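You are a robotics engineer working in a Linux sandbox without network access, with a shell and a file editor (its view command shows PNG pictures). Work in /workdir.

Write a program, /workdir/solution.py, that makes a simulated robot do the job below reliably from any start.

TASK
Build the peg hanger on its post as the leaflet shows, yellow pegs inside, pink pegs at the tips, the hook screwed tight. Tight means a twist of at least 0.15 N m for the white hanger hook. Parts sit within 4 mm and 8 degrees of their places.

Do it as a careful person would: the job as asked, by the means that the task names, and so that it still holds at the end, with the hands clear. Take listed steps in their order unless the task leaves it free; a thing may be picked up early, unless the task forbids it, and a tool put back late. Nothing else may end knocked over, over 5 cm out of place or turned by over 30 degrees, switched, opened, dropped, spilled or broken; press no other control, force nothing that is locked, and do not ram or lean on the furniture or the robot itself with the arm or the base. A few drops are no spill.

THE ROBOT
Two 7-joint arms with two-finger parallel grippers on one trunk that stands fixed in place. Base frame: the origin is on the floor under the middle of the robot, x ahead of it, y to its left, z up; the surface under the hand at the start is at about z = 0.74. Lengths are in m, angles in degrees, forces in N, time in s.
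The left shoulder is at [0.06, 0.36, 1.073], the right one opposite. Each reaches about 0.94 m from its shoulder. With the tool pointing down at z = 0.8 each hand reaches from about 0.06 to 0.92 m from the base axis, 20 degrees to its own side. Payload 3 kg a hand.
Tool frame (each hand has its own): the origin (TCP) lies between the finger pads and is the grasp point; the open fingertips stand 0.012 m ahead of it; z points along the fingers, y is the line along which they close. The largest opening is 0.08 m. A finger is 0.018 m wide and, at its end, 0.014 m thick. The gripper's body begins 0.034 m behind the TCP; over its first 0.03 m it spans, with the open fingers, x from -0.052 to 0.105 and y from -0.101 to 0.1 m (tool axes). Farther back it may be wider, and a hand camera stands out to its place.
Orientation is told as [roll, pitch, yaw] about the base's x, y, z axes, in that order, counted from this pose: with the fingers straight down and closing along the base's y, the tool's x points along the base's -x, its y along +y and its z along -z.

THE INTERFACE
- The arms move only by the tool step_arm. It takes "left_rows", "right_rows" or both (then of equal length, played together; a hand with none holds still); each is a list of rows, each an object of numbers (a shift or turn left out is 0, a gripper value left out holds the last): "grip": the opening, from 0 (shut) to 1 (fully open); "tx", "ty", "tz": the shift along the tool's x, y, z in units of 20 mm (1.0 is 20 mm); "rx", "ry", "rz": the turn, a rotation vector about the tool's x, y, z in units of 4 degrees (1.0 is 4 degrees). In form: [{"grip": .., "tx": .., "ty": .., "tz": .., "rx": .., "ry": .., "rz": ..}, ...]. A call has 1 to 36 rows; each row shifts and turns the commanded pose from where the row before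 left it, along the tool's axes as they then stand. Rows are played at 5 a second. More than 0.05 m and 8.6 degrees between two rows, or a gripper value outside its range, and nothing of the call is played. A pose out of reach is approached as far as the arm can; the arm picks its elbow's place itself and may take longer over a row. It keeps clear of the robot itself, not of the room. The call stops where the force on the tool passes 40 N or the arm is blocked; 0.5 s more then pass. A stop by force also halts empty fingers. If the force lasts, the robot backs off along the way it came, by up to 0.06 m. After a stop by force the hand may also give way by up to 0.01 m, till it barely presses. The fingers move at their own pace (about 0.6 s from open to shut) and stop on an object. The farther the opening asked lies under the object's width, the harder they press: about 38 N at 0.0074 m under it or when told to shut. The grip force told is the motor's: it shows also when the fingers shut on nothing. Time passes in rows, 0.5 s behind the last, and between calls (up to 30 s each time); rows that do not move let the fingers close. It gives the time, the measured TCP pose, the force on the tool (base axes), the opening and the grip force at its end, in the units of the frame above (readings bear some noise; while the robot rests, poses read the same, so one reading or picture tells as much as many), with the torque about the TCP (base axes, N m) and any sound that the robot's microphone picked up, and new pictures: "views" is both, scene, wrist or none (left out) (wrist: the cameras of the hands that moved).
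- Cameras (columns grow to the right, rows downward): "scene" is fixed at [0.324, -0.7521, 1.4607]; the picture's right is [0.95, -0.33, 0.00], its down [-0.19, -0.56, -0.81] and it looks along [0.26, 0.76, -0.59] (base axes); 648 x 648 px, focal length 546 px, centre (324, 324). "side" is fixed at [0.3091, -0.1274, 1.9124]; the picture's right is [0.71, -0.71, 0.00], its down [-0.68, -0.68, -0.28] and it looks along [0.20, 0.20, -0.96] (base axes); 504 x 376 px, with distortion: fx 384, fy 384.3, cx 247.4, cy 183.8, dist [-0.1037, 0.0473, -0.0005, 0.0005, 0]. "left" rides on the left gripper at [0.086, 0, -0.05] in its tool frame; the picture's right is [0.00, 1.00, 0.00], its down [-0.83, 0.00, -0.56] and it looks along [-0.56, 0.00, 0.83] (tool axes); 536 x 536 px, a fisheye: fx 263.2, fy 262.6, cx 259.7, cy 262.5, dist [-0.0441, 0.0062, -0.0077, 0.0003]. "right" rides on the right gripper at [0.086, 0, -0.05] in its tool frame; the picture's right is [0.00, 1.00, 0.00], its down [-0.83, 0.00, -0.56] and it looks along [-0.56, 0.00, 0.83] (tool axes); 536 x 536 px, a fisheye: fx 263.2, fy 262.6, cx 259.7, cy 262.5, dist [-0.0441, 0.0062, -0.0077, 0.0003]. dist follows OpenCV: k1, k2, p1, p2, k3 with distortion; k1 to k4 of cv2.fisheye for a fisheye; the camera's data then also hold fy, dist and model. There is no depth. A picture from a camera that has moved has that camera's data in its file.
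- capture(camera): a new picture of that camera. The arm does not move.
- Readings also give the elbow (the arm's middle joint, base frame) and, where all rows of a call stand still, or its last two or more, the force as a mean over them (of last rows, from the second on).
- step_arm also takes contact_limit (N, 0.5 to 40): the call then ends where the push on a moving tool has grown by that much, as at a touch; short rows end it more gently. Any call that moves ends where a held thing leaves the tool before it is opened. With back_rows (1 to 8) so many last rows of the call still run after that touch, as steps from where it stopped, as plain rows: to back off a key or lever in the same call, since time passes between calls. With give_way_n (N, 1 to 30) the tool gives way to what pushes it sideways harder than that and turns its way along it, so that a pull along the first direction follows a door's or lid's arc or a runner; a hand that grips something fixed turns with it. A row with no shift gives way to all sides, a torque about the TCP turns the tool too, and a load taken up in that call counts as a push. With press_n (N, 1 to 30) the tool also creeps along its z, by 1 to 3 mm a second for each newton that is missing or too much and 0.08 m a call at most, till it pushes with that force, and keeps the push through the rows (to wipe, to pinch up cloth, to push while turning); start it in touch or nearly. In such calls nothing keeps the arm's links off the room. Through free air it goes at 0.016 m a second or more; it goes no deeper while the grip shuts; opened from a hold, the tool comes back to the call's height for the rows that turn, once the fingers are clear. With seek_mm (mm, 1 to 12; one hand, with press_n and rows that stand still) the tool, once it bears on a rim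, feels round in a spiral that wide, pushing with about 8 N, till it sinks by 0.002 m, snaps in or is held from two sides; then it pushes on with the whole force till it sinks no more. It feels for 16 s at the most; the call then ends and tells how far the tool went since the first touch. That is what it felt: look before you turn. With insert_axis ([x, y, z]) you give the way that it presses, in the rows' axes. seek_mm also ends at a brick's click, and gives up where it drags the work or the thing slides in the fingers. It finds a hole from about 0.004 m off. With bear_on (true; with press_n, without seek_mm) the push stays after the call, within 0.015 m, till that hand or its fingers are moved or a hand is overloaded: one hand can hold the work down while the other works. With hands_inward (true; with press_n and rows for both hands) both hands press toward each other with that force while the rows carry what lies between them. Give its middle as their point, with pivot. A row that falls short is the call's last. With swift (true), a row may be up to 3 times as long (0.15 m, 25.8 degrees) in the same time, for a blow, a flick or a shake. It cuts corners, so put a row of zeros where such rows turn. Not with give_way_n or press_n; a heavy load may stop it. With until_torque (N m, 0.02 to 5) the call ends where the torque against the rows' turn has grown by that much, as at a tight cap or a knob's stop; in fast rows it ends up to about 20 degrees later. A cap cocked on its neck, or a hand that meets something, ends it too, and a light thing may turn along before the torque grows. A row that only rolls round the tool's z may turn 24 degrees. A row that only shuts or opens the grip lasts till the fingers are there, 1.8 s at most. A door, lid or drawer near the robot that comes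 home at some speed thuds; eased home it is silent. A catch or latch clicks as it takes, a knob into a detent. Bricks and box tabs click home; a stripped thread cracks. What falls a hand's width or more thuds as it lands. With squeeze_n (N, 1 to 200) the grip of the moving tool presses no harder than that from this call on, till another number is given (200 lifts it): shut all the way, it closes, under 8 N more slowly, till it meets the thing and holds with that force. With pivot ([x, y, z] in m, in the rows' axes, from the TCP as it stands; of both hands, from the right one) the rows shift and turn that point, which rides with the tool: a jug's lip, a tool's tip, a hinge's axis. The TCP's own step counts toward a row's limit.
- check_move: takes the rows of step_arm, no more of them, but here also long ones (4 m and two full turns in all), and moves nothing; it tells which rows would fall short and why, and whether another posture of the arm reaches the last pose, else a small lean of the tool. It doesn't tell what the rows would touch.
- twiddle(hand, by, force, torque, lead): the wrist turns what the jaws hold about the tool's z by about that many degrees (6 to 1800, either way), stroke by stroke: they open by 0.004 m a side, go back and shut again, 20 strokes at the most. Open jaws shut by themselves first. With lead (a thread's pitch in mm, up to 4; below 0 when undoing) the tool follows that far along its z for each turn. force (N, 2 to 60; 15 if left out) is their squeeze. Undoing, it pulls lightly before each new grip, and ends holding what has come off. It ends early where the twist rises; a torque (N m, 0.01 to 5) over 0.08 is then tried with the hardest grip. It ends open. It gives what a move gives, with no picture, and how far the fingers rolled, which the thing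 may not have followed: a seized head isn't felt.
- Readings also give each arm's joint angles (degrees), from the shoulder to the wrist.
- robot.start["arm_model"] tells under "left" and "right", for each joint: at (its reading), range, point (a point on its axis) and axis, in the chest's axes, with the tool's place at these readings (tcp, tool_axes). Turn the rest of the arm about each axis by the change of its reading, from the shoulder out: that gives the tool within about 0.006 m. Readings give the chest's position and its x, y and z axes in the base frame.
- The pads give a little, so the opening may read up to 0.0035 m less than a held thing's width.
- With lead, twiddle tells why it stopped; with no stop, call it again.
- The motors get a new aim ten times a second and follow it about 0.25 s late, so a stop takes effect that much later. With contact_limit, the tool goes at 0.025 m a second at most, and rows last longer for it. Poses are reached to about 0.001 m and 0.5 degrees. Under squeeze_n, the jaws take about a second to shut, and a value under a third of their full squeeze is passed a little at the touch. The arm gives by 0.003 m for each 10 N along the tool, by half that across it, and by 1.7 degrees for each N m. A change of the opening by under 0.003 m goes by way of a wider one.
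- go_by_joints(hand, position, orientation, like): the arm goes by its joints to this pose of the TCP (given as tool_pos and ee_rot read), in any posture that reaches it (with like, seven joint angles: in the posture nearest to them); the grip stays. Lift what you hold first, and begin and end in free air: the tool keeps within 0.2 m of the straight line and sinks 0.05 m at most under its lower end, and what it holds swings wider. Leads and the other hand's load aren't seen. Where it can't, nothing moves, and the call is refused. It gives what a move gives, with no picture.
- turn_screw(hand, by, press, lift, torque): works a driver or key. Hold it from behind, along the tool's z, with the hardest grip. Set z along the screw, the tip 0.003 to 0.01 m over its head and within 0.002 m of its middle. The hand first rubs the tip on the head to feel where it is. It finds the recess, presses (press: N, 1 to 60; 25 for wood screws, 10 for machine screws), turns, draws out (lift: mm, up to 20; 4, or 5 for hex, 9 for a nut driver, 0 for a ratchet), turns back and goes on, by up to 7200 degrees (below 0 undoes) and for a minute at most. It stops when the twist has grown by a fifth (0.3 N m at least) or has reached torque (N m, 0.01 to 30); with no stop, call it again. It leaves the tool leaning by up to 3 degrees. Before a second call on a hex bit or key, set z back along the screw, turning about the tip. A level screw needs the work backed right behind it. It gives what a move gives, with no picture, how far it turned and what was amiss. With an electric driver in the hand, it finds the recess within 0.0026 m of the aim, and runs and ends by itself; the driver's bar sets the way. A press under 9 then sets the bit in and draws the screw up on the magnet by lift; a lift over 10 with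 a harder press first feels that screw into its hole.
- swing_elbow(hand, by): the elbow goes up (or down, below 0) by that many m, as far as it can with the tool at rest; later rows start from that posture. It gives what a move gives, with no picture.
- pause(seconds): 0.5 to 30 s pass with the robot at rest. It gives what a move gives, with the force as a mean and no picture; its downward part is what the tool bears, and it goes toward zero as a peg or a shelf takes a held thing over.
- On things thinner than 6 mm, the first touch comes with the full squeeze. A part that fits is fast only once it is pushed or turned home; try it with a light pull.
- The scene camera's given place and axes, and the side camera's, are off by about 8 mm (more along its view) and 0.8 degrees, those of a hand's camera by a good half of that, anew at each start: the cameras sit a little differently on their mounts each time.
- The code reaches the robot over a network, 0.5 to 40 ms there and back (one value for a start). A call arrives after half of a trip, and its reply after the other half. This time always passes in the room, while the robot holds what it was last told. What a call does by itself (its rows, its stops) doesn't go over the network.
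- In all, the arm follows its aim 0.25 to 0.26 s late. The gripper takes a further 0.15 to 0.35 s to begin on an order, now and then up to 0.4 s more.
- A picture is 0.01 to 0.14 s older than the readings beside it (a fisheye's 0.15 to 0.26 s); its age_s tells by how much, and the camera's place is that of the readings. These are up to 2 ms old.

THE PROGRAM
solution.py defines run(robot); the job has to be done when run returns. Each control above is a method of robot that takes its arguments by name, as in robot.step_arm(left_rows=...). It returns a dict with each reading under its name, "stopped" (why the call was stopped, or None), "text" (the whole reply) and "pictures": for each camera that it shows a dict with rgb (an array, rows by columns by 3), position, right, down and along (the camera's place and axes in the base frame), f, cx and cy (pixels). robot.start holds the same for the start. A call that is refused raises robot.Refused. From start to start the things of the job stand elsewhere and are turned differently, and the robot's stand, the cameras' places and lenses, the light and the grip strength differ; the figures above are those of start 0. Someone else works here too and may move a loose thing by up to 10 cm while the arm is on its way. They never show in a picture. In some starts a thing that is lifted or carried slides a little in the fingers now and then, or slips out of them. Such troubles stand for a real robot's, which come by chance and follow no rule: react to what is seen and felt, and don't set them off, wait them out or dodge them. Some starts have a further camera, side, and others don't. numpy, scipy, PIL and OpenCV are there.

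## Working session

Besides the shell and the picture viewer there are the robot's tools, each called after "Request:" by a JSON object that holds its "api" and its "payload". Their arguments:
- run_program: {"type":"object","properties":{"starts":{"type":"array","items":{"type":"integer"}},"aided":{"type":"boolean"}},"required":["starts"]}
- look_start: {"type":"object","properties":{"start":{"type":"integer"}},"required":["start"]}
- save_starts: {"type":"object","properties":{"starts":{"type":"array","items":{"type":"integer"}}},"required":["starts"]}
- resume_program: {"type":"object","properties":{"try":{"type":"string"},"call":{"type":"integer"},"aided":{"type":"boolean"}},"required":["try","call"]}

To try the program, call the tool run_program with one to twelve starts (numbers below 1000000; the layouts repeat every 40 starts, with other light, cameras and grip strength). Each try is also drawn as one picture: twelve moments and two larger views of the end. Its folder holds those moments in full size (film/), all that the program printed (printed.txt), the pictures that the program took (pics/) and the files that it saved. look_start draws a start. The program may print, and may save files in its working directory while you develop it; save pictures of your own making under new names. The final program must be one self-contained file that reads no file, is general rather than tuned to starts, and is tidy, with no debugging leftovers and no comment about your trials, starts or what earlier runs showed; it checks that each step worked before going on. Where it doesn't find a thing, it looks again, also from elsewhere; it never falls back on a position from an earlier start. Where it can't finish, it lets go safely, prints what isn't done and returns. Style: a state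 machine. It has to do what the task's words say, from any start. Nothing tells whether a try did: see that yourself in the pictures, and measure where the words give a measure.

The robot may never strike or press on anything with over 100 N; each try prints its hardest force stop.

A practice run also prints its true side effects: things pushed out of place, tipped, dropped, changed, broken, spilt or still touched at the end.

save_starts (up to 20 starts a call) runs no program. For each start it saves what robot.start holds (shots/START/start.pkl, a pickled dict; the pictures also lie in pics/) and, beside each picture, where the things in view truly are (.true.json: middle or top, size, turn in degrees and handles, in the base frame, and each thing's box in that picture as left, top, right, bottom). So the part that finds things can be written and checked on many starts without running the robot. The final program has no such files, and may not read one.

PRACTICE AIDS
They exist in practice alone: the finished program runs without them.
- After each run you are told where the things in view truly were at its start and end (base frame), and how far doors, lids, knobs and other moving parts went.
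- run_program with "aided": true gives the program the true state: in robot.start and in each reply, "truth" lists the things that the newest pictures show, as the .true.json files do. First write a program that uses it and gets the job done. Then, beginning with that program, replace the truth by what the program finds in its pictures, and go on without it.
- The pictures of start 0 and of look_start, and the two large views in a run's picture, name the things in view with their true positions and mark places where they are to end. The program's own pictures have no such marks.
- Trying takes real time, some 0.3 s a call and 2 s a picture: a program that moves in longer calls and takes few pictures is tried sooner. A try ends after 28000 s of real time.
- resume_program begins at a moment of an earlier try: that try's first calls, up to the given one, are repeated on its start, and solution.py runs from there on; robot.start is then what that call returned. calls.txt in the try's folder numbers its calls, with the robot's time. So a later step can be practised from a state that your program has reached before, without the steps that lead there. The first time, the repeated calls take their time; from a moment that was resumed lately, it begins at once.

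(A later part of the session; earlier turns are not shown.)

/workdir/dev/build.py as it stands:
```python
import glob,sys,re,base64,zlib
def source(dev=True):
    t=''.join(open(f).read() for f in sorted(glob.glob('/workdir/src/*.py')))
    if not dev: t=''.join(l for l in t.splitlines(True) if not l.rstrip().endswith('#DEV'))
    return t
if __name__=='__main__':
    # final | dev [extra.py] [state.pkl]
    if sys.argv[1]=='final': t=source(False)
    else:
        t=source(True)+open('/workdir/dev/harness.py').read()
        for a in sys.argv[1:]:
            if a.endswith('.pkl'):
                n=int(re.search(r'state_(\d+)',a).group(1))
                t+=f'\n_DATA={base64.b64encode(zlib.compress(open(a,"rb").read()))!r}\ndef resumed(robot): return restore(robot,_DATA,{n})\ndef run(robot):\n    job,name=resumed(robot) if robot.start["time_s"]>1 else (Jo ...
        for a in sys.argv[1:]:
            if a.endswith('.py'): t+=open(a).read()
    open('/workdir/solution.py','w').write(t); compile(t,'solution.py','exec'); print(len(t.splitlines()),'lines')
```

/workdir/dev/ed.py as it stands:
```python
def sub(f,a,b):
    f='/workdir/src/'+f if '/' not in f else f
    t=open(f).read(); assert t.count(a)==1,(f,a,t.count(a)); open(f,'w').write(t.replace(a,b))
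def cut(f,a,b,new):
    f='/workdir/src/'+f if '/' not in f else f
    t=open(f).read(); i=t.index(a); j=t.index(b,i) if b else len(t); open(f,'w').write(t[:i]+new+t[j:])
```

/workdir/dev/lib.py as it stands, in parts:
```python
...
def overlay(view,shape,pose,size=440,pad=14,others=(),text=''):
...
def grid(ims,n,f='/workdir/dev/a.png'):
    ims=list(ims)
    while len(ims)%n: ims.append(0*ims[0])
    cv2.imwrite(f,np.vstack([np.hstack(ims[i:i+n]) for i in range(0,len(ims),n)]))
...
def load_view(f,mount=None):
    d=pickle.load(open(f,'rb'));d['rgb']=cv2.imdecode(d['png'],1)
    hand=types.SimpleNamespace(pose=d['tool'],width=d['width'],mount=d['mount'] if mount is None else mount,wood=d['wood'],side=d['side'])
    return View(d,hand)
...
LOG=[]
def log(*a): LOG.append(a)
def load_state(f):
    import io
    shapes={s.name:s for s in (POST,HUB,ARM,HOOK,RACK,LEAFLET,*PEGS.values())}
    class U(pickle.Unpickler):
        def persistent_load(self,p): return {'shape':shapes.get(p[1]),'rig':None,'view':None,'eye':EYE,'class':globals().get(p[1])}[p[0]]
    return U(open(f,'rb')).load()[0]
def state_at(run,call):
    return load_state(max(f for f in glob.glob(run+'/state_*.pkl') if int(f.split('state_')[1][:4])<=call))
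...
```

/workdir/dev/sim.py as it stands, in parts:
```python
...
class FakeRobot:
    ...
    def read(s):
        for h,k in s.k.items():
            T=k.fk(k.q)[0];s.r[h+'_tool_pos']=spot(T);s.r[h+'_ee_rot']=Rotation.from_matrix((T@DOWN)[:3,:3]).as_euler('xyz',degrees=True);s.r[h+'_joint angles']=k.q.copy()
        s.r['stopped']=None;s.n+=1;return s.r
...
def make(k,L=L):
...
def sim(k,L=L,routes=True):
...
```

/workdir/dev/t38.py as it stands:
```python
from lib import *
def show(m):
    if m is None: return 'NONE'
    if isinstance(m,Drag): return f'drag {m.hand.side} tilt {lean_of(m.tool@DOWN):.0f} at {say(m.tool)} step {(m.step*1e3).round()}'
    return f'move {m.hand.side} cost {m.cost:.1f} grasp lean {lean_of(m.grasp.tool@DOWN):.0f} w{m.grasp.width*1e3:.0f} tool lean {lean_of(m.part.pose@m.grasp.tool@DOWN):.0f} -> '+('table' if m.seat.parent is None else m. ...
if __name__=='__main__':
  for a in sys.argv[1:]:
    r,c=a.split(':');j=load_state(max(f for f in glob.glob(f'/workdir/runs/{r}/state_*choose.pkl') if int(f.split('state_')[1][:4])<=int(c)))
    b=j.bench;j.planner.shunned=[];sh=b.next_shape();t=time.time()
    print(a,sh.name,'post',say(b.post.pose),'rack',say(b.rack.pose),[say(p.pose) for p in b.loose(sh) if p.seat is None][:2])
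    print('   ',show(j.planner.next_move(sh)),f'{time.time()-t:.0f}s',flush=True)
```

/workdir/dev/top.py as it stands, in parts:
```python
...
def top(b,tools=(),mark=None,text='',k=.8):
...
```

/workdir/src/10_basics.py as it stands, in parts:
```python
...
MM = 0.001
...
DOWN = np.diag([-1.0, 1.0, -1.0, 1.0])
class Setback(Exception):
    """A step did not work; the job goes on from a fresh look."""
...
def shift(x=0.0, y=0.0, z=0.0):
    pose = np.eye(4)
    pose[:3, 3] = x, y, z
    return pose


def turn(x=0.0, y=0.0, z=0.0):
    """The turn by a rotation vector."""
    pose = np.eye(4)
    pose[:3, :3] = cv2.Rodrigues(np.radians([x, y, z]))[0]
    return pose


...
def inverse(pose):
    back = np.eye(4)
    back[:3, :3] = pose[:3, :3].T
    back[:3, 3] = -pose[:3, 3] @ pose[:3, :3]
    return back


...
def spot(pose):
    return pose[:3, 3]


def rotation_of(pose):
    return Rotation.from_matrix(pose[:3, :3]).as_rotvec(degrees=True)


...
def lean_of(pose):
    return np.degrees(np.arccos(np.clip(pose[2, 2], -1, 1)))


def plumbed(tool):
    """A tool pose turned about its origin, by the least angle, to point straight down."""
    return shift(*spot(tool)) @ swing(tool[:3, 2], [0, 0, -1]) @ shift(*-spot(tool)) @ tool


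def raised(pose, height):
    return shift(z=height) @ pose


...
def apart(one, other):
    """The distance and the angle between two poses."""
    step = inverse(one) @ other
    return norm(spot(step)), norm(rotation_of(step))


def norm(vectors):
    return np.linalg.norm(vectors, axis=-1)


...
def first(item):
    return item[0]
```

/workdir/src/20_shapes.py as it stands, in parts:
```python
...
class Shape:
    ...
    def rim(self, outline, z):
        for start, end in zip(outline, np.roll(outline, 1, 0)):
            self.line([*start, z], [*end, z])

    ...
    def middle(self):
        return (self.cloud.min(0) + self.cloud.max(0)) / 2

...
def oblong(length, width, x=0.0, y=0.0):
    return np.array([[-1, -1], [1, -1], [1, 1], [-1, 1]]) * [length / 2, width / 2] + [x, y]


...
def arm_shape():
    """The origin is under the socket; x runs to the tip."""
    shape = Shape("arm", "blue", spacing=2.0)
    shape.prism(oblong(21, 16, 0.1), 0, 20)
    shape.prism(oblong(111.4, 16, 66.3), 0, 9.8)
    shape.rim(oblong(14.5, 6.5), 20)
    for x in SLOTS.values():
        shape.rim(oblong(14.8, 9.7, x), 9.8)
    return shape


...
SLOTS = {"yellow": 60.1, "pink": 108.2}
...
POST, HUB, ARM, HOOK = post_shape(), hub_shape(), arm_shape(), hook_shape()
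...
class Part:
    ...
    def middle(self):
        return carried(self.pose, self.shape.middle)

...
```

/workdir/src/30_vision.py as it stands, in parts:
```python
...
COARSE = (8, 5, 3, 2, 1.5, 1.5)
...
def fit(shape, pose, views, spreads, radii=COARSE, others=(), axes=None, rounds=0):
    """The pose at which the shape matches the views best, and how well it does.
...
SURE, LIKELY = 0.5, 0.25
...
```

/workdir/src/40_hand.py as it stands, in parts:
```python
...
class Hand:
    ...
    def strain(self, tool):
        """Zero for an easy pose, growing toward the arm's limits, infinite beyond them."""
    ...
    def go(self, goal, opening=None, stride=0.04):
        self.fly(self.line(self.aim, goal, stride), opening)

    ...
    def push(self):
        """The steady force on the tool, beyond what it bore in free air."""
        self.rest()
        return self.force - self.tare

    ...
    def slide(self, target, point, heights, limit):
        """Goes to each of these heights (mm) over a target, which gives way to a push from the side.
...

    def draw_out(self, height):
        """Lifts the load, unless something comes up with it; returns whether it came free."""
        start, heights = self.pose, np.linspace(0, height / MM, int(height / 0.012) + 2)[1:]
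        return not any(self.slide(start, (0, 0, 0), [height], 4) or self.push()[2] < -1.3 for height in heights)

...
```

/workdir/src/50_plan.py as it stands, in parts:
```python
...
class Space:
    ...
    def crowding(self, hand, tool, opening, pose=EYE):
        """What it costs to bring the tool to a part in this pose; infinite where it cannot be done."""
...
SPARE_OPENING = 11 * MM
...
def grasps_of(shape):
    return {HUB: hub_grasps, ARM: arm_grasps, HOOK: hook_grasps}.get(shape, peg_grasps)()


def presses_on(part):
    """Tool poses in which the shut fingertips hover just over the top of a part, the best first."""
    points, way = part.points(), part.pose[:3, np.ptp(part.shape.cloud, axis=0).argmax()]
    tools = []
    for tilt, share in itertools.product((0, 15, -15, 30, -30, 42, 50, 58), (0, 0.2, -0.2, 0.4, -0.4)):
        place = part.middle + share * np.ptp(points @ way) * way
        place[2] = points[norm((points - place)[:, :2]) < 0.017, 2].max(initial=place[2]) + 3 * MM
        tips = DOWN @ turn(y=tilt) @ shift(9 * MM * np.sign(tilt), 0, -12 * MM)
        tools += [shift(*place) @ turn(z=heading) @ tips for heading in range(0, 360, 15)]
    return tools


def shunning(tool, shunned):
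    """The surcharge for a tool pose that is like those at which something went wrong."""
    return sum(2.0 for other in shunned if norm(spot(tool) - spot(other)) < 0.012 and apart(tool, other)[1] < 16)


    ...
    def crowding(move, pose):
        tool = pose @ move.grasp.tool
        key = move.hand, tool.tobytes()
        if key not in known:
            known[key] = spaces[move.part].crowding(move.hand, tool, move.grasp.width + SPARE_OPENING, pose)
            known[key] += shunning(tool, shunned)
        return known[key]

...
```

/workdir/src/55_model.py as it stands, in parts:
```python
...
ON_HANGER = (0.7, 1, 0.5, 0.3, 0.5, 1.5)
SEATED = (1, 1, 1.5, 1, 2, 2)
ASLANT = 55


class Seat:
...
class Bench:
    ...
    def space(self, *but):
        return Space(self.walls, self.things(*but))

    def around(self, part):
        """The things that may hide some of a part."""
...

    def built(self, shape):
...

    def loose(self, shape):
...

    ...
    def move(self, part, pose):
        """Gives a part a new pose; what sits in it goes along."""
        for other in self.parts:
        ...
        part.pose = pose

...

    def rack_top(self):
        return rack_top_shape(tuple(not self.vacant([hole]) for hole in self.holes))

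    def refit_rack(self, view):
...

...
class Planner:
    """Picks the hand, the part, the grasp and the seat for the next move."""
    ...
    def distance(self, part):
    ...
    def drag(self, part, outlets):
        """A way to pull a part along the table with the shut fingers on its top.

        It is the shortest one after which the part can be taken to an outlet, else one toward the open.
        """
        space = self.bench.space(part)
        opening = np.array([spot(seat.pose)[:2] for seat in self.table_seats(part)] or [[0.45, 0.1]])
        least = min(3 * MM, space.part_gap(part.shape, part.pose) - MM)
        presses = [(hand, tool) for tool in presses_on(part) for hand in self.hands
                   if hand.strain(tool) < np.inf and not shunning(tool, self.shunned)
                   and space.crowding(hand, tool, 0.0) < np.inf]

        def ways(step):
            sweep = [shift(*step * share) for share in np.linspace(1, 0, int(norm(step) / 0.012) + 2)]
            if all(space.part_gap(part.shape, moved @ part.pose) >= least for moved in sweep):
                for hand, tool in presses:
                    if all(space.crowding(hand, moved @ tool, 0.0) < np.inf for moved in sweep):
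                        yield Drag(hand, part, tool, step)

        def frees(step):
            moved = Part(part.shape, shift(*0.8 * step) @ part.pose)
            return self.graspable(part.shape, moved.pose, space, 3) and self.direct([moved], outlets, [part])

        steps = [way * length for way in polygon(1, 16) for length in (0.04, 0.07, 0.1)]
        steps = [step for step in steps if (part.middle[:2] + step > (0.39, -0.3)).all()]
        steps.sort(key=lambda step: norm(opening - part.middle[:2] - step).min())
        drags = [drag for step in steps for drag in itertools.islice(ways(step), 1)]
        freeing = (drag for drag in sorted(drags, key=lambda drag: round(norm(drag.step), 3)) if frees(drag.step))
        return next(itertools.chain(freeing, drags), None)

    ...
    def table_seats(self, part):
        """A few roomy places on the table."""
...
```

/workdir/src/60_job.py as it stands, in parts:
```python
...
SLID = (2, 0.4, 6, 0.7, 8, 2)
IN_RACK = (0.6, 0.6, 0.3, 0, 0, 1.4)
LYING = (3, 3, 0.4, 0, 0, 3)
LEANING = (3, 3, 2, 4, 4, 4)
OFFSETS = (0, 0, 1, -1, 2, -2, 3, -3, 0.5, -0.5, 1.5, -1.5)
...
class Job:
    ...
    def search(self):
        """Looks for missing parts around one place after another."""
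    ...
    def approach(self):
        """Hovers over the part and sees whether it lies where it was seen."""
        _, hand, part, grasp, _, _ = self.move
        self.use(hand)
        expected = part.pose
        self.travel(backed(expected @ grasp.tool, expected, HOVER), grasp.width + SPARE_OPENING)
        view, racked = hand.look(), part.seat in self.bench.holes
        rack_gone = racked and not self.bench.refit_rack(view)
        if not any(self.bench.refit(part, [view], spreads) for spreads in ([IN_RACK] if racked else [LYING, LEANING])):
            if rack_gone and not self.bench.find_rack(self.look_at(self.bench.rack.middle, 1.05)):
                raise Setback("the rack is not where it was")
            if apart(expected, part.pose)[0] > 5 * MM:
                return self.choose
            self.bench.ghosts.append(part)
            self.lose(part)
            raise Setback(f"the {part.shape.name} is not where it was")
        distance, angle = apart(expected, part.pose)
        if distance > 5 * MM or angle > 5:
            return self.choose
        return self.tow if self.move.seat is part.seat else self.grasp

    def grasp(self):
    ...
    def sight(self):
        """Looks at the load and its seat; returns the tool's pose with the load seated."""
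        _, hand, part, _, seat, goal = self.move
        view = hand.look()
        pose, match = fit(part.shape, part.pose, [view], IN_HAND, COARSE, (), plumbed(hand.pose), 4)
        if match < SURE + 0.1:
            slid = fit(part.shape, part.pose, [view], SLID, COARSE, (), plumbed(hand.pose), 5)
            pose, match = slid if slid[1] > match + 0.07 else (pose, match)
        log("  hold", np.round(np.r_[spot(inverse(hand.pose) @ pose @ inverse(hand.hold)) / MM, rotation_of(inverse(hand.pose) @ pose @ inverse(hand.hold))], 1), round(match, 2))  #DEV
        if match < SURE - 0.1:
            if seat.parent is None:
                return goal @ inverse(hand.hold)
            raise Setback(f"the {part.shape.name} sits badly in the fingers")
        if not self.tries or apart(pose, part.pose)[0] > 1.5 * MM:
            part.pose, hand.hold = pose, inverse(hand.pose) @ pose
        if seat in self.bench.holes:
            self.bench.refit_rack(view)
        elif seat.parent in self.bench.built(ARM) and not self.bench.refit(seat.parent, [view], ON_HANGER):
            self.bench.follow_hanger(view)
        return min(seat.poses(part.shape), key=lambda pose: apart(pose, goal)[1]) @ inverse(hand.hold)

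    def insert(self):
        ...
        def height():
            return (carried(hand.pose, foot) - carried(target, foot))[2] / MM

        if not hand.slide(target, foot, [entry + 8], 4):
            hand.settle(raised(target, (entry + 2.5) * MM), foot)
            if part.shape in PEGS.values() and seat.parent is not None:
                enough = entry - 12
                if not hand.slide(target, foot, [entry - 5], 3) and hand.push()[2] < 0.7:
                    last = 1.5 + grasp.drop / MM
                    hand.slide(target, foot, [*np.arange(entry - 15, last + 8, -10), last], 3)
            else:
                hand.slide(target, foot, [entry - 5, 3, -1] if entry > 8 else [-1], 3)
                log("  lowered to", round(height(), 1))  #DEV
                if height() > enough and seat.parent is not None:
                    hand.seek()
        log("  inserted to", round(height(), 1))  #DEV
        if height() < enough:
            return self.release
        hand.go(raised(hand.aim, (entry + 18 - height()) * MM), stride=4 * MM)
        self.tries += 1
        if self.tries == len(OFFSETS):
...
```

```bash
cd /workdir/dev && export OMP_NUM_THREADS=1 OPENBLAS_NUM_THREADS=1 && cat > t41.py <<'EOF'
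from lib import *
R='/workdir/runs/025_start56';ims=[]
up=shift(.7277,.2818,.7402)@turn(z=68.9);back=shift(.7275,.2823,.7609)@turn(z=68.9)@turn(y=5.2)@turn(x=180)
for n in (38,39):
    v=load_view(f'{R}/view_{n:03d}.pkl')
    for P in (up,back):
        Q,m=fit(ARM,P,[v],(3,3,.3,0,0,3),COARSE,(),shift(*spot(P)));ims.append(overlay(v,ARM,Q,400,14,(),f'{n} {m:.2f}'))
j=state_at(R,263)
for n in (40,):
    v=load_view(f'{R}/view_{n:03d}.pkl');ims.append(overlay(v,ARM,v.tool@j.hand.hold,400,14,(),str(n)))
j=state_at(R,328);a=j.bench.built(ARM)[-1]
for n in (46,48,50):
    v=load_view(f'{R}/view_{n:03d}.pkl');ims.append(overlay(v,ARM,a.pose,400,24,(),str(n)))
grid(ims,4)
EOF
python t41.py 2>&1 | grep -v Gimbal
```

```text
(no output)
```

View /workdir/dev/a.png

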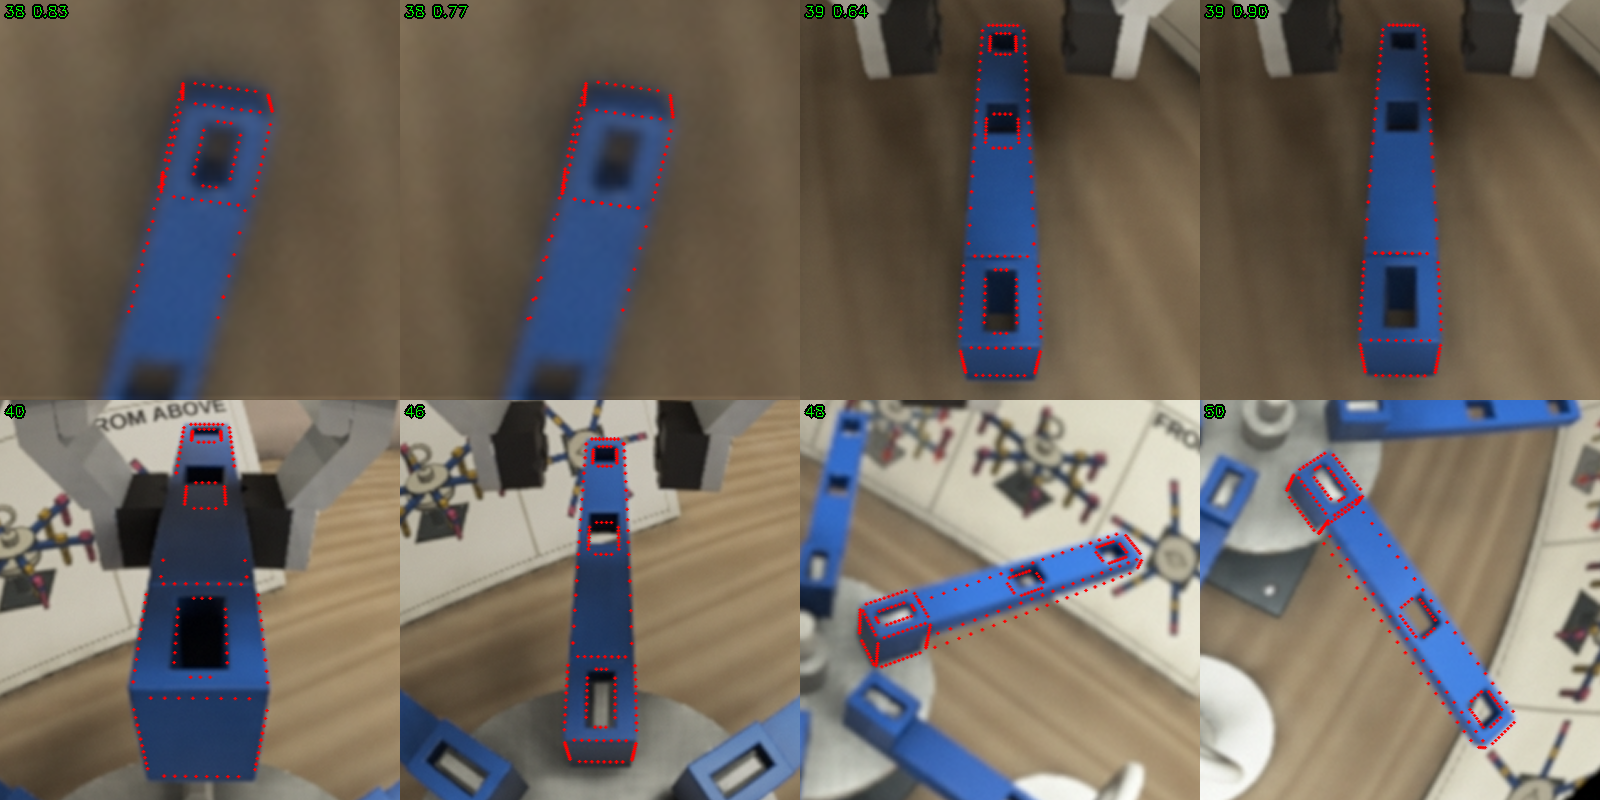

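```bash
cd /workdir && cat > /tmp/e4.py <<'EOF'
from ed import *
sub('20_shapes.py','''    shape.rim(oblong(14.5, 6.5), 20)
    for x in SLOTS.values():
        shape.rim(oblong(14.8, 9.7, x), 9.8)
''','''    for z in (0, 20):
        shape.rim(oblong(14.5, 6.5), z)
    for x, z in itertools.product(SLOTS.values(), (0, 9.8)):
        shape.rim(oblong(14.8, 9.7, x), z)
''')
sub('55_model.py','''SEATED = (1, 1, 1.5, 1, 2, 2)
''','''SEATED = (1, 1, 1.5, 1, 2, 2)
LYING = (3, 3, 0.4, 0, 0, 3)
OVERTURNED = shift(z=20.9 * MM) @ turn(y=5.2) @ turn(x=180)
''')
sub('60_job.py','LYING = (3, 3, 0.4, 0, 0, 3)\n','')
sub('55_model.py','''    def rack_top(self):''','''    def tell_side_up(self, arm, view):
        """An arm on its back looks much like an upright one; gives it the pose that matches better."""
        fits = [fit(ARM, pose, [view], LYING, COARSE, self.around(arm), shift(*spot(pose)), 1)
                for pose in (arm.pose, arm.pose @ OVERTURNED)]
        log("  side up", [round(match, 2) for _, match in fits])  #DEV
        if fits[1][1] > max(fits[0][1] + 0.04, SURE):
            arm.pose = fits[1][0]

    def rack_top(self):''')
sub('60_job.py','''        rack_gone = racked and not self.bench.refit_rack(view)
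''','''        rack_gone = racked and not self.bench.refit_rack(view)
        if part.shape is ARM:
            self.bench.tell_side_up(part, view)
''')
cut('60_job.py','''        if match < SURE + 0.1:
            slid''','''        if seat in self.bench.holes:
            self.bench.refit_rack(view)
        elif''','''        if match < SURE + 0.1:
            slid = fit(part.shape, part.pose, [view], SLID, COARSE, (), plumbed(hand.pose), 5)
            pose, match = slid if slid[1] > max(match + 0.07, SURE + 0.08) else (pose, match)
        log("  hold", np.round(np.r_[spot(inverse(hand.pose) @ pose @ inverse(hand.hold)) / MM, rotation_of(inverse(hand.pose) @ pose @ inverse(hand.hold))], 1), round(match, 2))  #DEV
        if match > SURE - 0.1 and (not self.tries or apart(pose, part.pose)[0] > 1.5 * MM):
            part.pose, hand.hold = pose, inverse(hand.pose) @ pose
        elif match <= SURE - 0.1 and self.tries > 2:
            raise Setback(f"the {part.shape.name} sits badly in the fingers")
''')
sub('60_job.py','''                    hand.slide(target, foot, [*np.arange(entry - 15, last + 8, -10), last], 3)
''','''                    if hand.slide(target, foot, [*np.arange(entry - 15, last + 8, -10), last], 3) and height() > 30:
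                        hand.go(raised(hand.aim, 2 * MM))
                        enough = enough if hand.push()[2] < 0.7 else 0
''')
EOF
PYTHONPATH=/workdir/dev python /tmp/e4.py && cd dev && export OMP_NUM_THREADS=1 OPENBLAS_NUM_THREADS=1 && cat > t42.py <<'EOF'
# turned-over test on every arm approach of some runs
from lib import *
import re
out=[]
for R in sorted(glob.glob('/workdir/runs/02[245]_*')):
    L=open(R+'/log.txt').read().split('\n')
    for i,l in enumerate(L):
        if 'STATE grasp' in l:
            c,v=map(int,re.search(r'c(\d+) v(\d+)',l).groups());f=f'{R}/state_{c:04d}_grasp.pkl'
            try: j=load_state(f)
            except Exception: continue
            p=j.move.part
            if p.shape is not ARM: continue
            V=load_view(f'{R}/view_{v:03d}.pkl');LOG.clear();P=p.pose;j.bench.tell_side_up(p,V);out.append(LOG[0][1])
            if p.pose is not P or LOG[0][1][0]-LOG[0][1][1]<.1: print(R[-12:],c,LOG[0][1],round(lean_of(P)),flush=True)
o=np.array(out);print(len(o),np.percentile(o[:,0],[0,10,50]),np.percentile(o[:,0]-o[:,1],[1,10,50]))
EOF
python t42.py 2>&1 | grep -v Gimbal
```

```text
/025_start52 213 [np.float64(0.82), np.float64(0.72)] 0
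/025_start52 259 [np.float64(0.68), np.float64(0.68)] 90
/025_start56 253 [np.float64(0.62), np.float64(0.9)] 0
165 [0.62 0.83 0.89] [0.064 0.2   0.29 ]
```

```bash
cd /workdir && cat > /tmp/e5.py <<'EOF'
from ed import *
cut('60_job.py','''                    last = 1.5 + grasp.drop / MM''','''            else:
                hand.slide(target, foot, [entry - 5, 3, -1]''','''                    last = 1.5 + grasp.drop / MM
                    if hand.slide(target, foot, [*np.arange(entry - 15, last + 8, -10), last], 3):
                        hand.ease_off(enough - height())
''')
sub('40_hand.py','''    def draw_out(self''','''    def ease_off(self, most):
        """Rises, by up to so many mm, until the load no longer presses on anything."""
        for _ in np.arange(0, most, 2):
            if self.push()[2] < 0.7:
                break
            self.go(raised(self.aim, 2 * MM))

    def draw_out(self''')
EOF
PYTHONPATH=/workdir/dev python /tmp/e5.py && cat dev/simall.sh && export OMP_NUM_THREADS=1 OPENBLAS_NUM_THREADS=1 && time bash dev/simall.sh 2>&1 | cut -c1-200
```

```text
export OMP_NUM_THREADS=1 OPENBLAS_NUM_THREADS=1
cd /workdir/dev
python sim.py 0 1 2 3 4 5 6 7 8 9 > s1.txt 2>&1 &
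python sim.py 10 11 12 13 14 15 16 17 18 19 > s2.txt 2>&1; wait; cat s1.txt s2.txt
0 Rh/10 La La/10 La La La La Rh/10 Ly Ry Ly Ly Ly Ly Lp Lp/5 Lp Lp Lp Rp 38s 
      |l wall 137 sw 29 q1 49 marg 23 err 0 |r sw 27 q1 30 marg 37 err 0 | swings 4 dev 13 calls 141
1 Lh RELAY:La/10w RELAY:La/10w La La La La RELAY:La/20w(6) La La Rh/30w(9) Ly/5 Ry/5 Ly Ly Ly Ly Lp/10 Lp/10 Rp Lp Lp Lp 49s 
      |l wall 177 sw 37 q1 45 marg 22 err 0 |r sw 29 q1 54 marg 25 err 0 | swings 3 dev 6 calls 153
2 Rh La La La La La RELAY:Law La Rh/30(6) Ly/10 Ly/25(6) Ry/5 Ry Ry Ry Lp/5 Rp/15 Lp/25 Rp Rp Rp 37s 
      |l wall 129 sw 32 q1 58 marg 25 err 0 |r sw 14 q1 54 marg 32 err 0 | swings 7 dev 7 calls 152
3 RELAY:La/10w Rh Ra/20 La La La La La Rh/20 TOWl[-27. -17.   0.](-1) Ry Ly Ry Ly Ly Ry/30 Rp/15 Lp Lp Lp Lp Lpw 42s 
      |l wall 122 sw 31 q1 44 marg 33 err 0 |r sw 23 q1 83 marg 37 err 0 | swings 6 dev 14 calls 151
4 Lh La/20(7) RELAY:La/20w(6) La La La La La Rh/40(7) Ly/5 Ly RELAY:Ry Ly Ry Ry Ry Rp/30w(8) Lp/5 Lp/5 Rp Rp Rp 41s 
      |l wall 144 sw 33 q1 39 marg 25 err 0 |r sw 27 q1 76 marg 27 err 0 | swings 9 dev 8 calls 162
5 Rh/30w(8) La La La La La RELAY:La/20w(8) La Rh TOWl[  1. -38.   0.](0) Ry/10 Ly Ry Ly/10 Ry Ry/5 Rp/25 Lp/5 Lp/5 Rp Rp Rp/5 42s 
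      |l wall 130 sw 27 q1 63 marg 34 err 0 |r sw 28 q1 78 marg 25 err 0 | swings 8 dev 12 calls 155
6 Lh RELAY:Ra/20w(5) La La La La La RELAY:La/20w(6) La Rh/20 Ry/5 Ly Ry Ly Ly Ly Rp/15 Lp/5 Rp Lp Lp Lp 50s 
      |l wall 151 sw 29 q1 40 marg 34 err 0 |r sw 19 q1 56 marg 26 err 0 | swings 9 dev 13 calls 167
7 Rh La Ra Ra La La RELAY:La/10(5) La/10 Rh/10 Ly/10 Ly Ry Ly/5 Ry Ry Rp/30(5) Lp/15 Rp Lp Lp Rp 39s 
      |l wall 159 sw 29 q1 47 marg 27 err 0 |r sw 27 q1 61 marg 22 err 0 | swings 8 dev 13 calls 161
8 Rh RELAY:La/45w(10) La/10(6) La La La La La Rh/30 Ly Ry Ly Ly Ly Ry Lp/10 Lp Lp Lp Rp Rp 46s 
      |l wall 145 sw 25 q1 50 marg 28 err 0 |r sw 16 q1 72 marg 36 err 0 | swings 6 dev 12 calls 149
9 Lh La La La La La La/10 Rh/10 Ly Ry Ly Ly/5 Ly/10 Ry Lp/5 Lp Lp Lp Rp Rp 37s 
      |l wall 216 sw 28 q1 42 marg 17 err 0 |r sw 25 q1 73 marg 37 err 0 | swings 7 dev 12 calls 142
10 Lh La La La La La DRAGl[906. 354. 750.][-37. -15.]/15 RELAY:La/30(8) La Rh Ry/10 Ly Ly/20 Ry Ry Ry Rp/15 Lp Lp/10 Rp Rp Rp 44s 
      |l wall 113 sw 31 q1 46 marg 19 err 0 |r sw 27 q1 31 marg 35 err 0 | swings 9 dev 11 calls 155
11 Lh/20 La/20(6) La La La La RELAY:La/20w(6) La Rh/10 Ly/10 Ry Ly Ly/5 Ly/10 Ly Lp/15(6) Lp/15 Rp Lp Lp Rp 41s 
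      |l wall 172 sw 40 q1 53 marg 26 err 0 |r sw 17 q1 46 marg 33 err 0 | swings 5 dev 14 calls 148
12 Rh/40(7) Ra/10 La La La La La Rh/10 Ly Ry Ly Ly Ly Ly Lp/5 Lp Lp Lp Lp Lp 38s 
      |l wall 204 sw 30 q1 45 marg 28 err 0 |r sw 29 q1 73 marg 22 err 0 | swings 3 dev 11 calls 133
13 Lh RELAY:La/20w(6) La La La Ra/10(5) La STUCK arm[array([803.,  88., 750.])] 45s 
      |l wall 134 sw 28 q1 50 marg 31 err 0 |r sw 12 q1 38 marg 38 err 0 | swings 2 dev 11 calls 49
14 DRAGr[ 657. -111.  750.][-27. -65.]/0 Rh La La Ra/20 Ra La La Rh TOWl[-32. -21.   0.](-1) Ry/10 Ly Ry Ly Ly Ly Rp/15 Lp Lp Lp Lp Lp/15 50s 
      |l wall 132 sw 28 q1 55 marg 36 err 0 |r sw 28 q1 83 marg 36 err 0 | swings 9 dev 14 calls 154
15 Rh/10 Ra RELAY:La/10w La La La La La/10 Rh/10 Ly/10(6) RELAY:Ry Ly/5 Ly/20 Ry Ry Ry Lp/10(6) Rp/30(6) Lp/5 Rp Rp Rp 46s 
      |l wall 130 sw 34 q1 43 marg 28 err 0 |r sw 24 q1 41 marg 30 err 0 | swings 9 dev 14 calls 171
16 Rh/20 RELAY:Law La La La La La/10 La/10 Rh/10 Ly Ry Ly Ly/5 Ry Ry Lp/5 Lp Lp Lp/5 Rp Rp 39s 
      |l wall 185 sw 28 q1 35 marg 33 err 0 |r sw 30 q1 56 marg 34 err 0 | swings 6 dev 7 calls 152
17 Lh La La La La La La/20 Rh/30 Ly Ry Ly Ly Ly Ly/10 Lp Lp/5 Lp Lp Rp Rp 36s 
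      |l wall 222 sw 29 q1 40 marg 29 err 0 |r sw 18 q1 60 marg 38 err 0 | swings 2 dev 6 calls 135
18 Rh RELAY:Ra/10w(5) La/10 Ra Ra Ra La La Rh Ry/10 Ly Ry Ly/10 Ry Ry Rp/15 Lp Lp Lp Lp/10 Rp 42s 
      |l wall 116 sw 31 q1 40 marg 35 err 0 |r sw 24 q1 63 marg 33 err 0 | swings 14 dev 12 calls 168
19 Lh Ra/40(9) Ra La La La La Rh/30w(8) Ly/5 RELAY:Ry Ly Ly/30(6) Ry Ry Ry Rp/30w(11) Lp/5(5) Lp/25 Rp Rp Rp 37s 
      |l wall 139 sw 28 q1 38 marg 12 err 0 |r sw 31 q1 87 marg 21 err 0 | swings 12 dev 12 calls 168
real	7m2.749s
user	13m0.630s
sys	0m4.523s
```

```bash
cd /workdir/dev && export OMP_NUM_THREADS=1 OPENBLAS_NUM_THREADS=1 && cat t25.py | head -20; cat > t43.py <<'EOF'
import sim
from sim import *
import top
_nm=Planner.next_move;ims=[]
def nm(s,sh):
    m=_nm(s,sh)
    if sh is ARM:
        for p in s.bench.loose(ARM):
            if s.distance(p)<.2:
                sp=s.bench.space(p);G=[(h.side[0],round(lean_of(g.tool@DOWN)),round(g.width*1e3),round(spot(g.tool)[0]*1e3),round(c,1),round(h.strain(p.pose@g.tool),1)) for g in grasps_of(ARM) for h in s.hands for c in [sp.crowding(h,p.pose@g.tool,g.width+SPARE_OPENING,p.pose)] if c<np.inf]
                print((p.middle*1e3).round(),len(G),G[:5])
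        ims.append(top.top(s.bench,[m.part.pose@m.grasp.tool] if m and not isinstance(m,Drag) else [],m and m.part,k=.55))
    return m
Planner.next_move=nm
sim(int(sys.argv[1]),routes=False);grid(ims[:8],4)
EOF
python t43.py 13 2>&1 | cut -c1-220
```

```text
# top view of where the offline planner got stuck
from gen import *
import sim as S
def draw(b,k):
    im=np.full((420,520,3),255,np.uint8);f=lambda p:np.int32(np.c_[(0.7-p[:,1])*400,(1.15-p[:,0])*500])
    for t in b.things():
        c={'blue':(200,80,0),'yellow':(0,200,230),'pink':(180,0,255),'white':(160,160,160),'grey':(60,60,60),None:(30,70,120)}[t.shape.colour]
        for q in t.shape.corners: cv2.polylines(im,[cv2.convexHull(f(carried(t.pose,q)))],True,c,1)
    cv2.polylines(im,[f(np.array([[.3,b.walls[1]],b.walls,[b.walls[0],-.6]]))],False,(0,0,0),1);cv2.putText(im,str(k),(5,410),0,.7,(0,0,0),2);return im
if __name__=='__main__':
    G=Gen();ims=[];mk=S.make
    for k in map(int,sys.argv[1:]):
        keep=[];S.make=lambda *a:keep.append(mk(*a)) or keep[0]
        S.sim(k,G,False);b,hands=keep[0];ims.append(draw(b,k));sh=b.next_shape()
        if sh is None: continue
        print('  seats',[say(s.pose) for s in b.vacant(b.seats[sh])],'leaf',say(b.leaflets[0].pose),'rack',say(b.rack.pose))
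        for p in b.loose(sh):
            sp=b.space(p);print('  part',say(p.pose),[(h.side,sum(h.strain(p.pose@g.tool)<np.inf for g in grasps_of(sh)),sum(sp.crowding(h,p.pose@g.tool,g.width+SPARE_OPENING)<np.inf for g in grasps_of(sh))) for h in hands])
            for s in b.vacant(b.seats[sh]): print('   seat',[(h.side,sum(sp.crowding(h,P@g.tool,g.width+SPARE_OPENING)<np.inf for g in grasps_of(sh) for P in s.poses(sh))) for h in hands])
    grid(ims,min(3,len(ims)))
[673. 287. 750.] 67 [('l', 0, 16, 25, 0.0, 0.0), ('l', 10, 16, 25, 0.0, 0.0), ('l', 10, 16, 25, 0.0, 0.0), ('l', 20, 16, 25, 0.0, 0.0), ('l', 20, 16, 25, 0.0, 0.0)]
[711. 198. 750.] 6 [('l', 40, 21, 0, 0.0, np.float64(0.1)), ('l', 10, 21, 0, np.float64(1.9), 0.0), ('l', 20, 21, 0, 0.0, 0.0), ('l', 30, 21, 0, np.float64(1.4), 0.0), ('l', 35, 21, 0, 0.0, np.float64(0.2))]
[803.  88. 750.] 0 []
[575. 216. 750.] 100 [('l', 0, 16, 25, 0.0, 0.0), ('l', 10, 16, 25, 0.0, 0.0), ('l', 10, 16, 25, 0.0, 0.0), ('l', 20, 16, 25, 0.0, 0.0), ('l', 20, 16, 25, 0.0, 0.0)]
[673. 287. 750.] 67 [('l', 0, 16, 25, 0.0, 0.0), ('l', 10, 16, 25, 0.0, 0.0), ('l', 10, 16, 25, 0.0, 0.0), ('l', 20, 16, 25, 0.0, 0.0), ('l', 20, 16, 25, 0.0, 0.0)]
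[803.  88. 750.] 0 []
[575. 216. 750.] 100 [('l', 0, 16, 25, 0.0, 0.0), ('l', 10, 16, 25, 0.0, 0.0), ('l', 10, 16, 25, 0.0, 0.0), ('l', 20, 16, 25, 0.0, 0.0), ('l', 20, 16, 25, 0.0, 0.0)]
[673. 287. 750.] 67 [('l', 0, 16, 25, 0.0, 0.0), ('l', 10, 16, 25, 0.0, 0.0), ('l', 10, 16, 25, 0.0, 0.0), ('l', 20, 16, 25, 0.0, 0.0), ('l', 20, 16, 25, 0.0, 0.0)]
[803.  88. 750.] 0 []
[803.  88. 750.] 0 []
[803.  88. 750.] 0 []
[803.  88. 750.] 0 []
[803.  88. 750.] 0 []
13 Lh RELAY:La/20w(6) La La La Ra/10(5) La STUCK arm[array([803.,  88., 750.])] 38s 
      |l wall 604 sw 0 q1 0 marg 0 err 0 |r sw 0 q1 0 marg 0 err 0 | swings 0 dev 0 calls 0
```

View /workdir/dev/a.png

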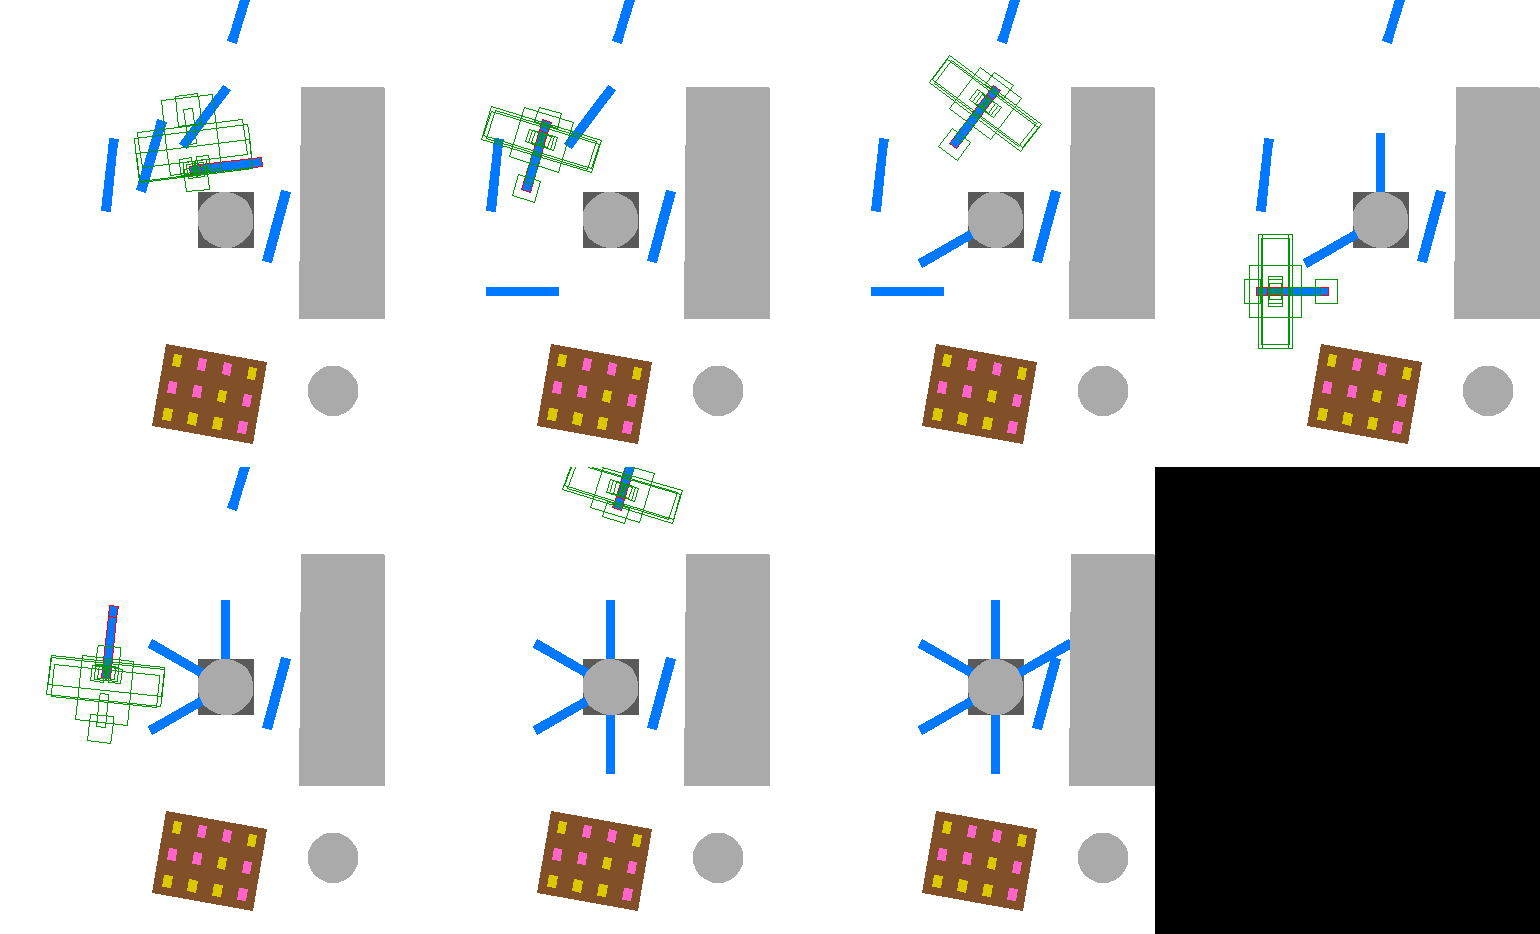

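```bash
cd /workdir/dev && export OMP_NUM_THREADS=1 OPENBLAS_NUM_THREADS=1 && grep -E "\] (move|drag)" ../runs/024_start13/log.txt | head -4 | cut -c1-200; cat > t44.py <<'EOF'
from sim import *
b,hands=make(13);pl=Planner(b,hands);p=min(b.loose(ARM),key=lambda p:norm(p.middle[:2]-[.803,.088]));sp=b.space(p)
print([(h.side[0],round(lean_of(g.tool@DOWN)),round(g.width*1e3),round(spot(g.tool)[0]*1e3),round(c,1),round(h.strain(p.pose@g.tool),1)) for g in grasps_of(ARM) for h in hands for c in [sp.crowding(h,p.pose@g.tool,g.width+SPARE_OPENING,p.pose)] if c<np.inf])
P=[(h,T) for T in presses_on(p) for h in hands if h.strain(T)<np.inf and sp.crowding(h,T,0.)<np.inf];print(len(P),[(h.side[0],round(lean_of(T@DOWN)),(spot(T)*1e3).round()) for h,T in P][:6])
print(pl.drag(p,dict.fromkeys(pl.table_seats(p),0.)))
EOF
python t44.py 2>&1 | cut -c1-600
```

```text
[  75.2 c51 v14] drag left [818.2 142.1 740. ] [-104.9    0.     0. ] tool [822.7 137.5 776.9] [160.  15. 180.] [0.015 0.037]
[  94.2 c54 v15]   refit arm [817.8 142.4 739.8] [-104.9    0.     0. ] moved [0.5 0. ] match 0.88
[ 119.9 c70 v18] move left arm [831.  172.3 740. ] [-107.    0.    0.] -> [ 402.1 -198.3  740. ] [60.  0.  0.] cost 4.5 grasp [ 0.1  0.  24.8] [ -90.   10. -180.]
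[ 128.2 c73 v19]   refit arm [831.  172.2 739.7] [-106.9    0.     0. ] moved [0.3 0.1] match 0.94
[]
0 []
None
```

```bash
cd /workdir && cat > /tmp/e6.py <<'EOF'
from ed import *
cut('50_plan.py','def presses_on(part):','def shunning','''def presses_on(part):
    """Tool poses in which the shut fingertips hover just over the top of a part, the best first."""
    points, way = part.points(), part.pose[:3, np.ptp(part.shape.cloud, axis=0).argmax()]
    choices = np.random.default_rng(0).uniform([-35, -0.46, -9, 0], [60, 0.46, 9, 360], (8000, 4))
    for tilt, share, side, heading in sorted(choices, key=lambda choice: norm(choice[:3] / [30, 0.3, 9])):
        place = part.middle + share * np.ptp(points @ way) * way
        place[2] = points[norm((points - place)[:, :2]) < 0.017, 2].max(initial=place[2]) + 3 * MM
        tip = np.array([-np.clip(tilt, -9, 9), side, 12]) * MM
        yield shift(*place) @ turn(z=heading) @ DOWN @ turn(y=tilt) @ shift(*-tip)


''')
sub('55_model.py','''                   and space.crowding(hand, tool, 0.0) < np.inf]

''','''                   and space.crowding(hand, tool, 0.0) < np.inf]
        presses = presses[::len(presses) // 200 + 1]

''')
EOF
PYTHONPATH=/workdir/dev python /tmp/e6.py && cd dev && export OMP_NUM_THREADS=1 OPENBLAS_NUM_THREADS=1 && time python t44.py 2>&1 | cut -c1-400 | head -2;  python t38.py 025_start40:9999 025_start56:9999 025_start57:9999 025_start41:376 025_start47:220 2>&1 | grep "^   "
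```

```text
[]
7 [('l', 14, array([819., 124., 777.])), ('l', 0, array([815., 132., 775.])), ('l', 4, array([815., 127., 775.])), ('l', 9, array([824., 133., 776.])), ('l', 6, array([822., 141., 775.])), ('l', 14, array([820., 131., 777.]))]
    NONE 34s
    drag right tilt 53 at [687.9  29.2 825.5] [119.5 -52.7 180. ] step [ -0. -40.] 29s
    NONE 34s
    drag left tilt 45 at [697.9 283.5 773.8] [-57.9 -45.4 180. ] step [-71.  71.] 17s
    drag left tilt 20 at [726.2 142.7 773.3] [ 93.7  19.6 180. ] step [-49.  49.] 22s
real	0m19.951s
user	0m16.677s
sys	0m3.269s
```

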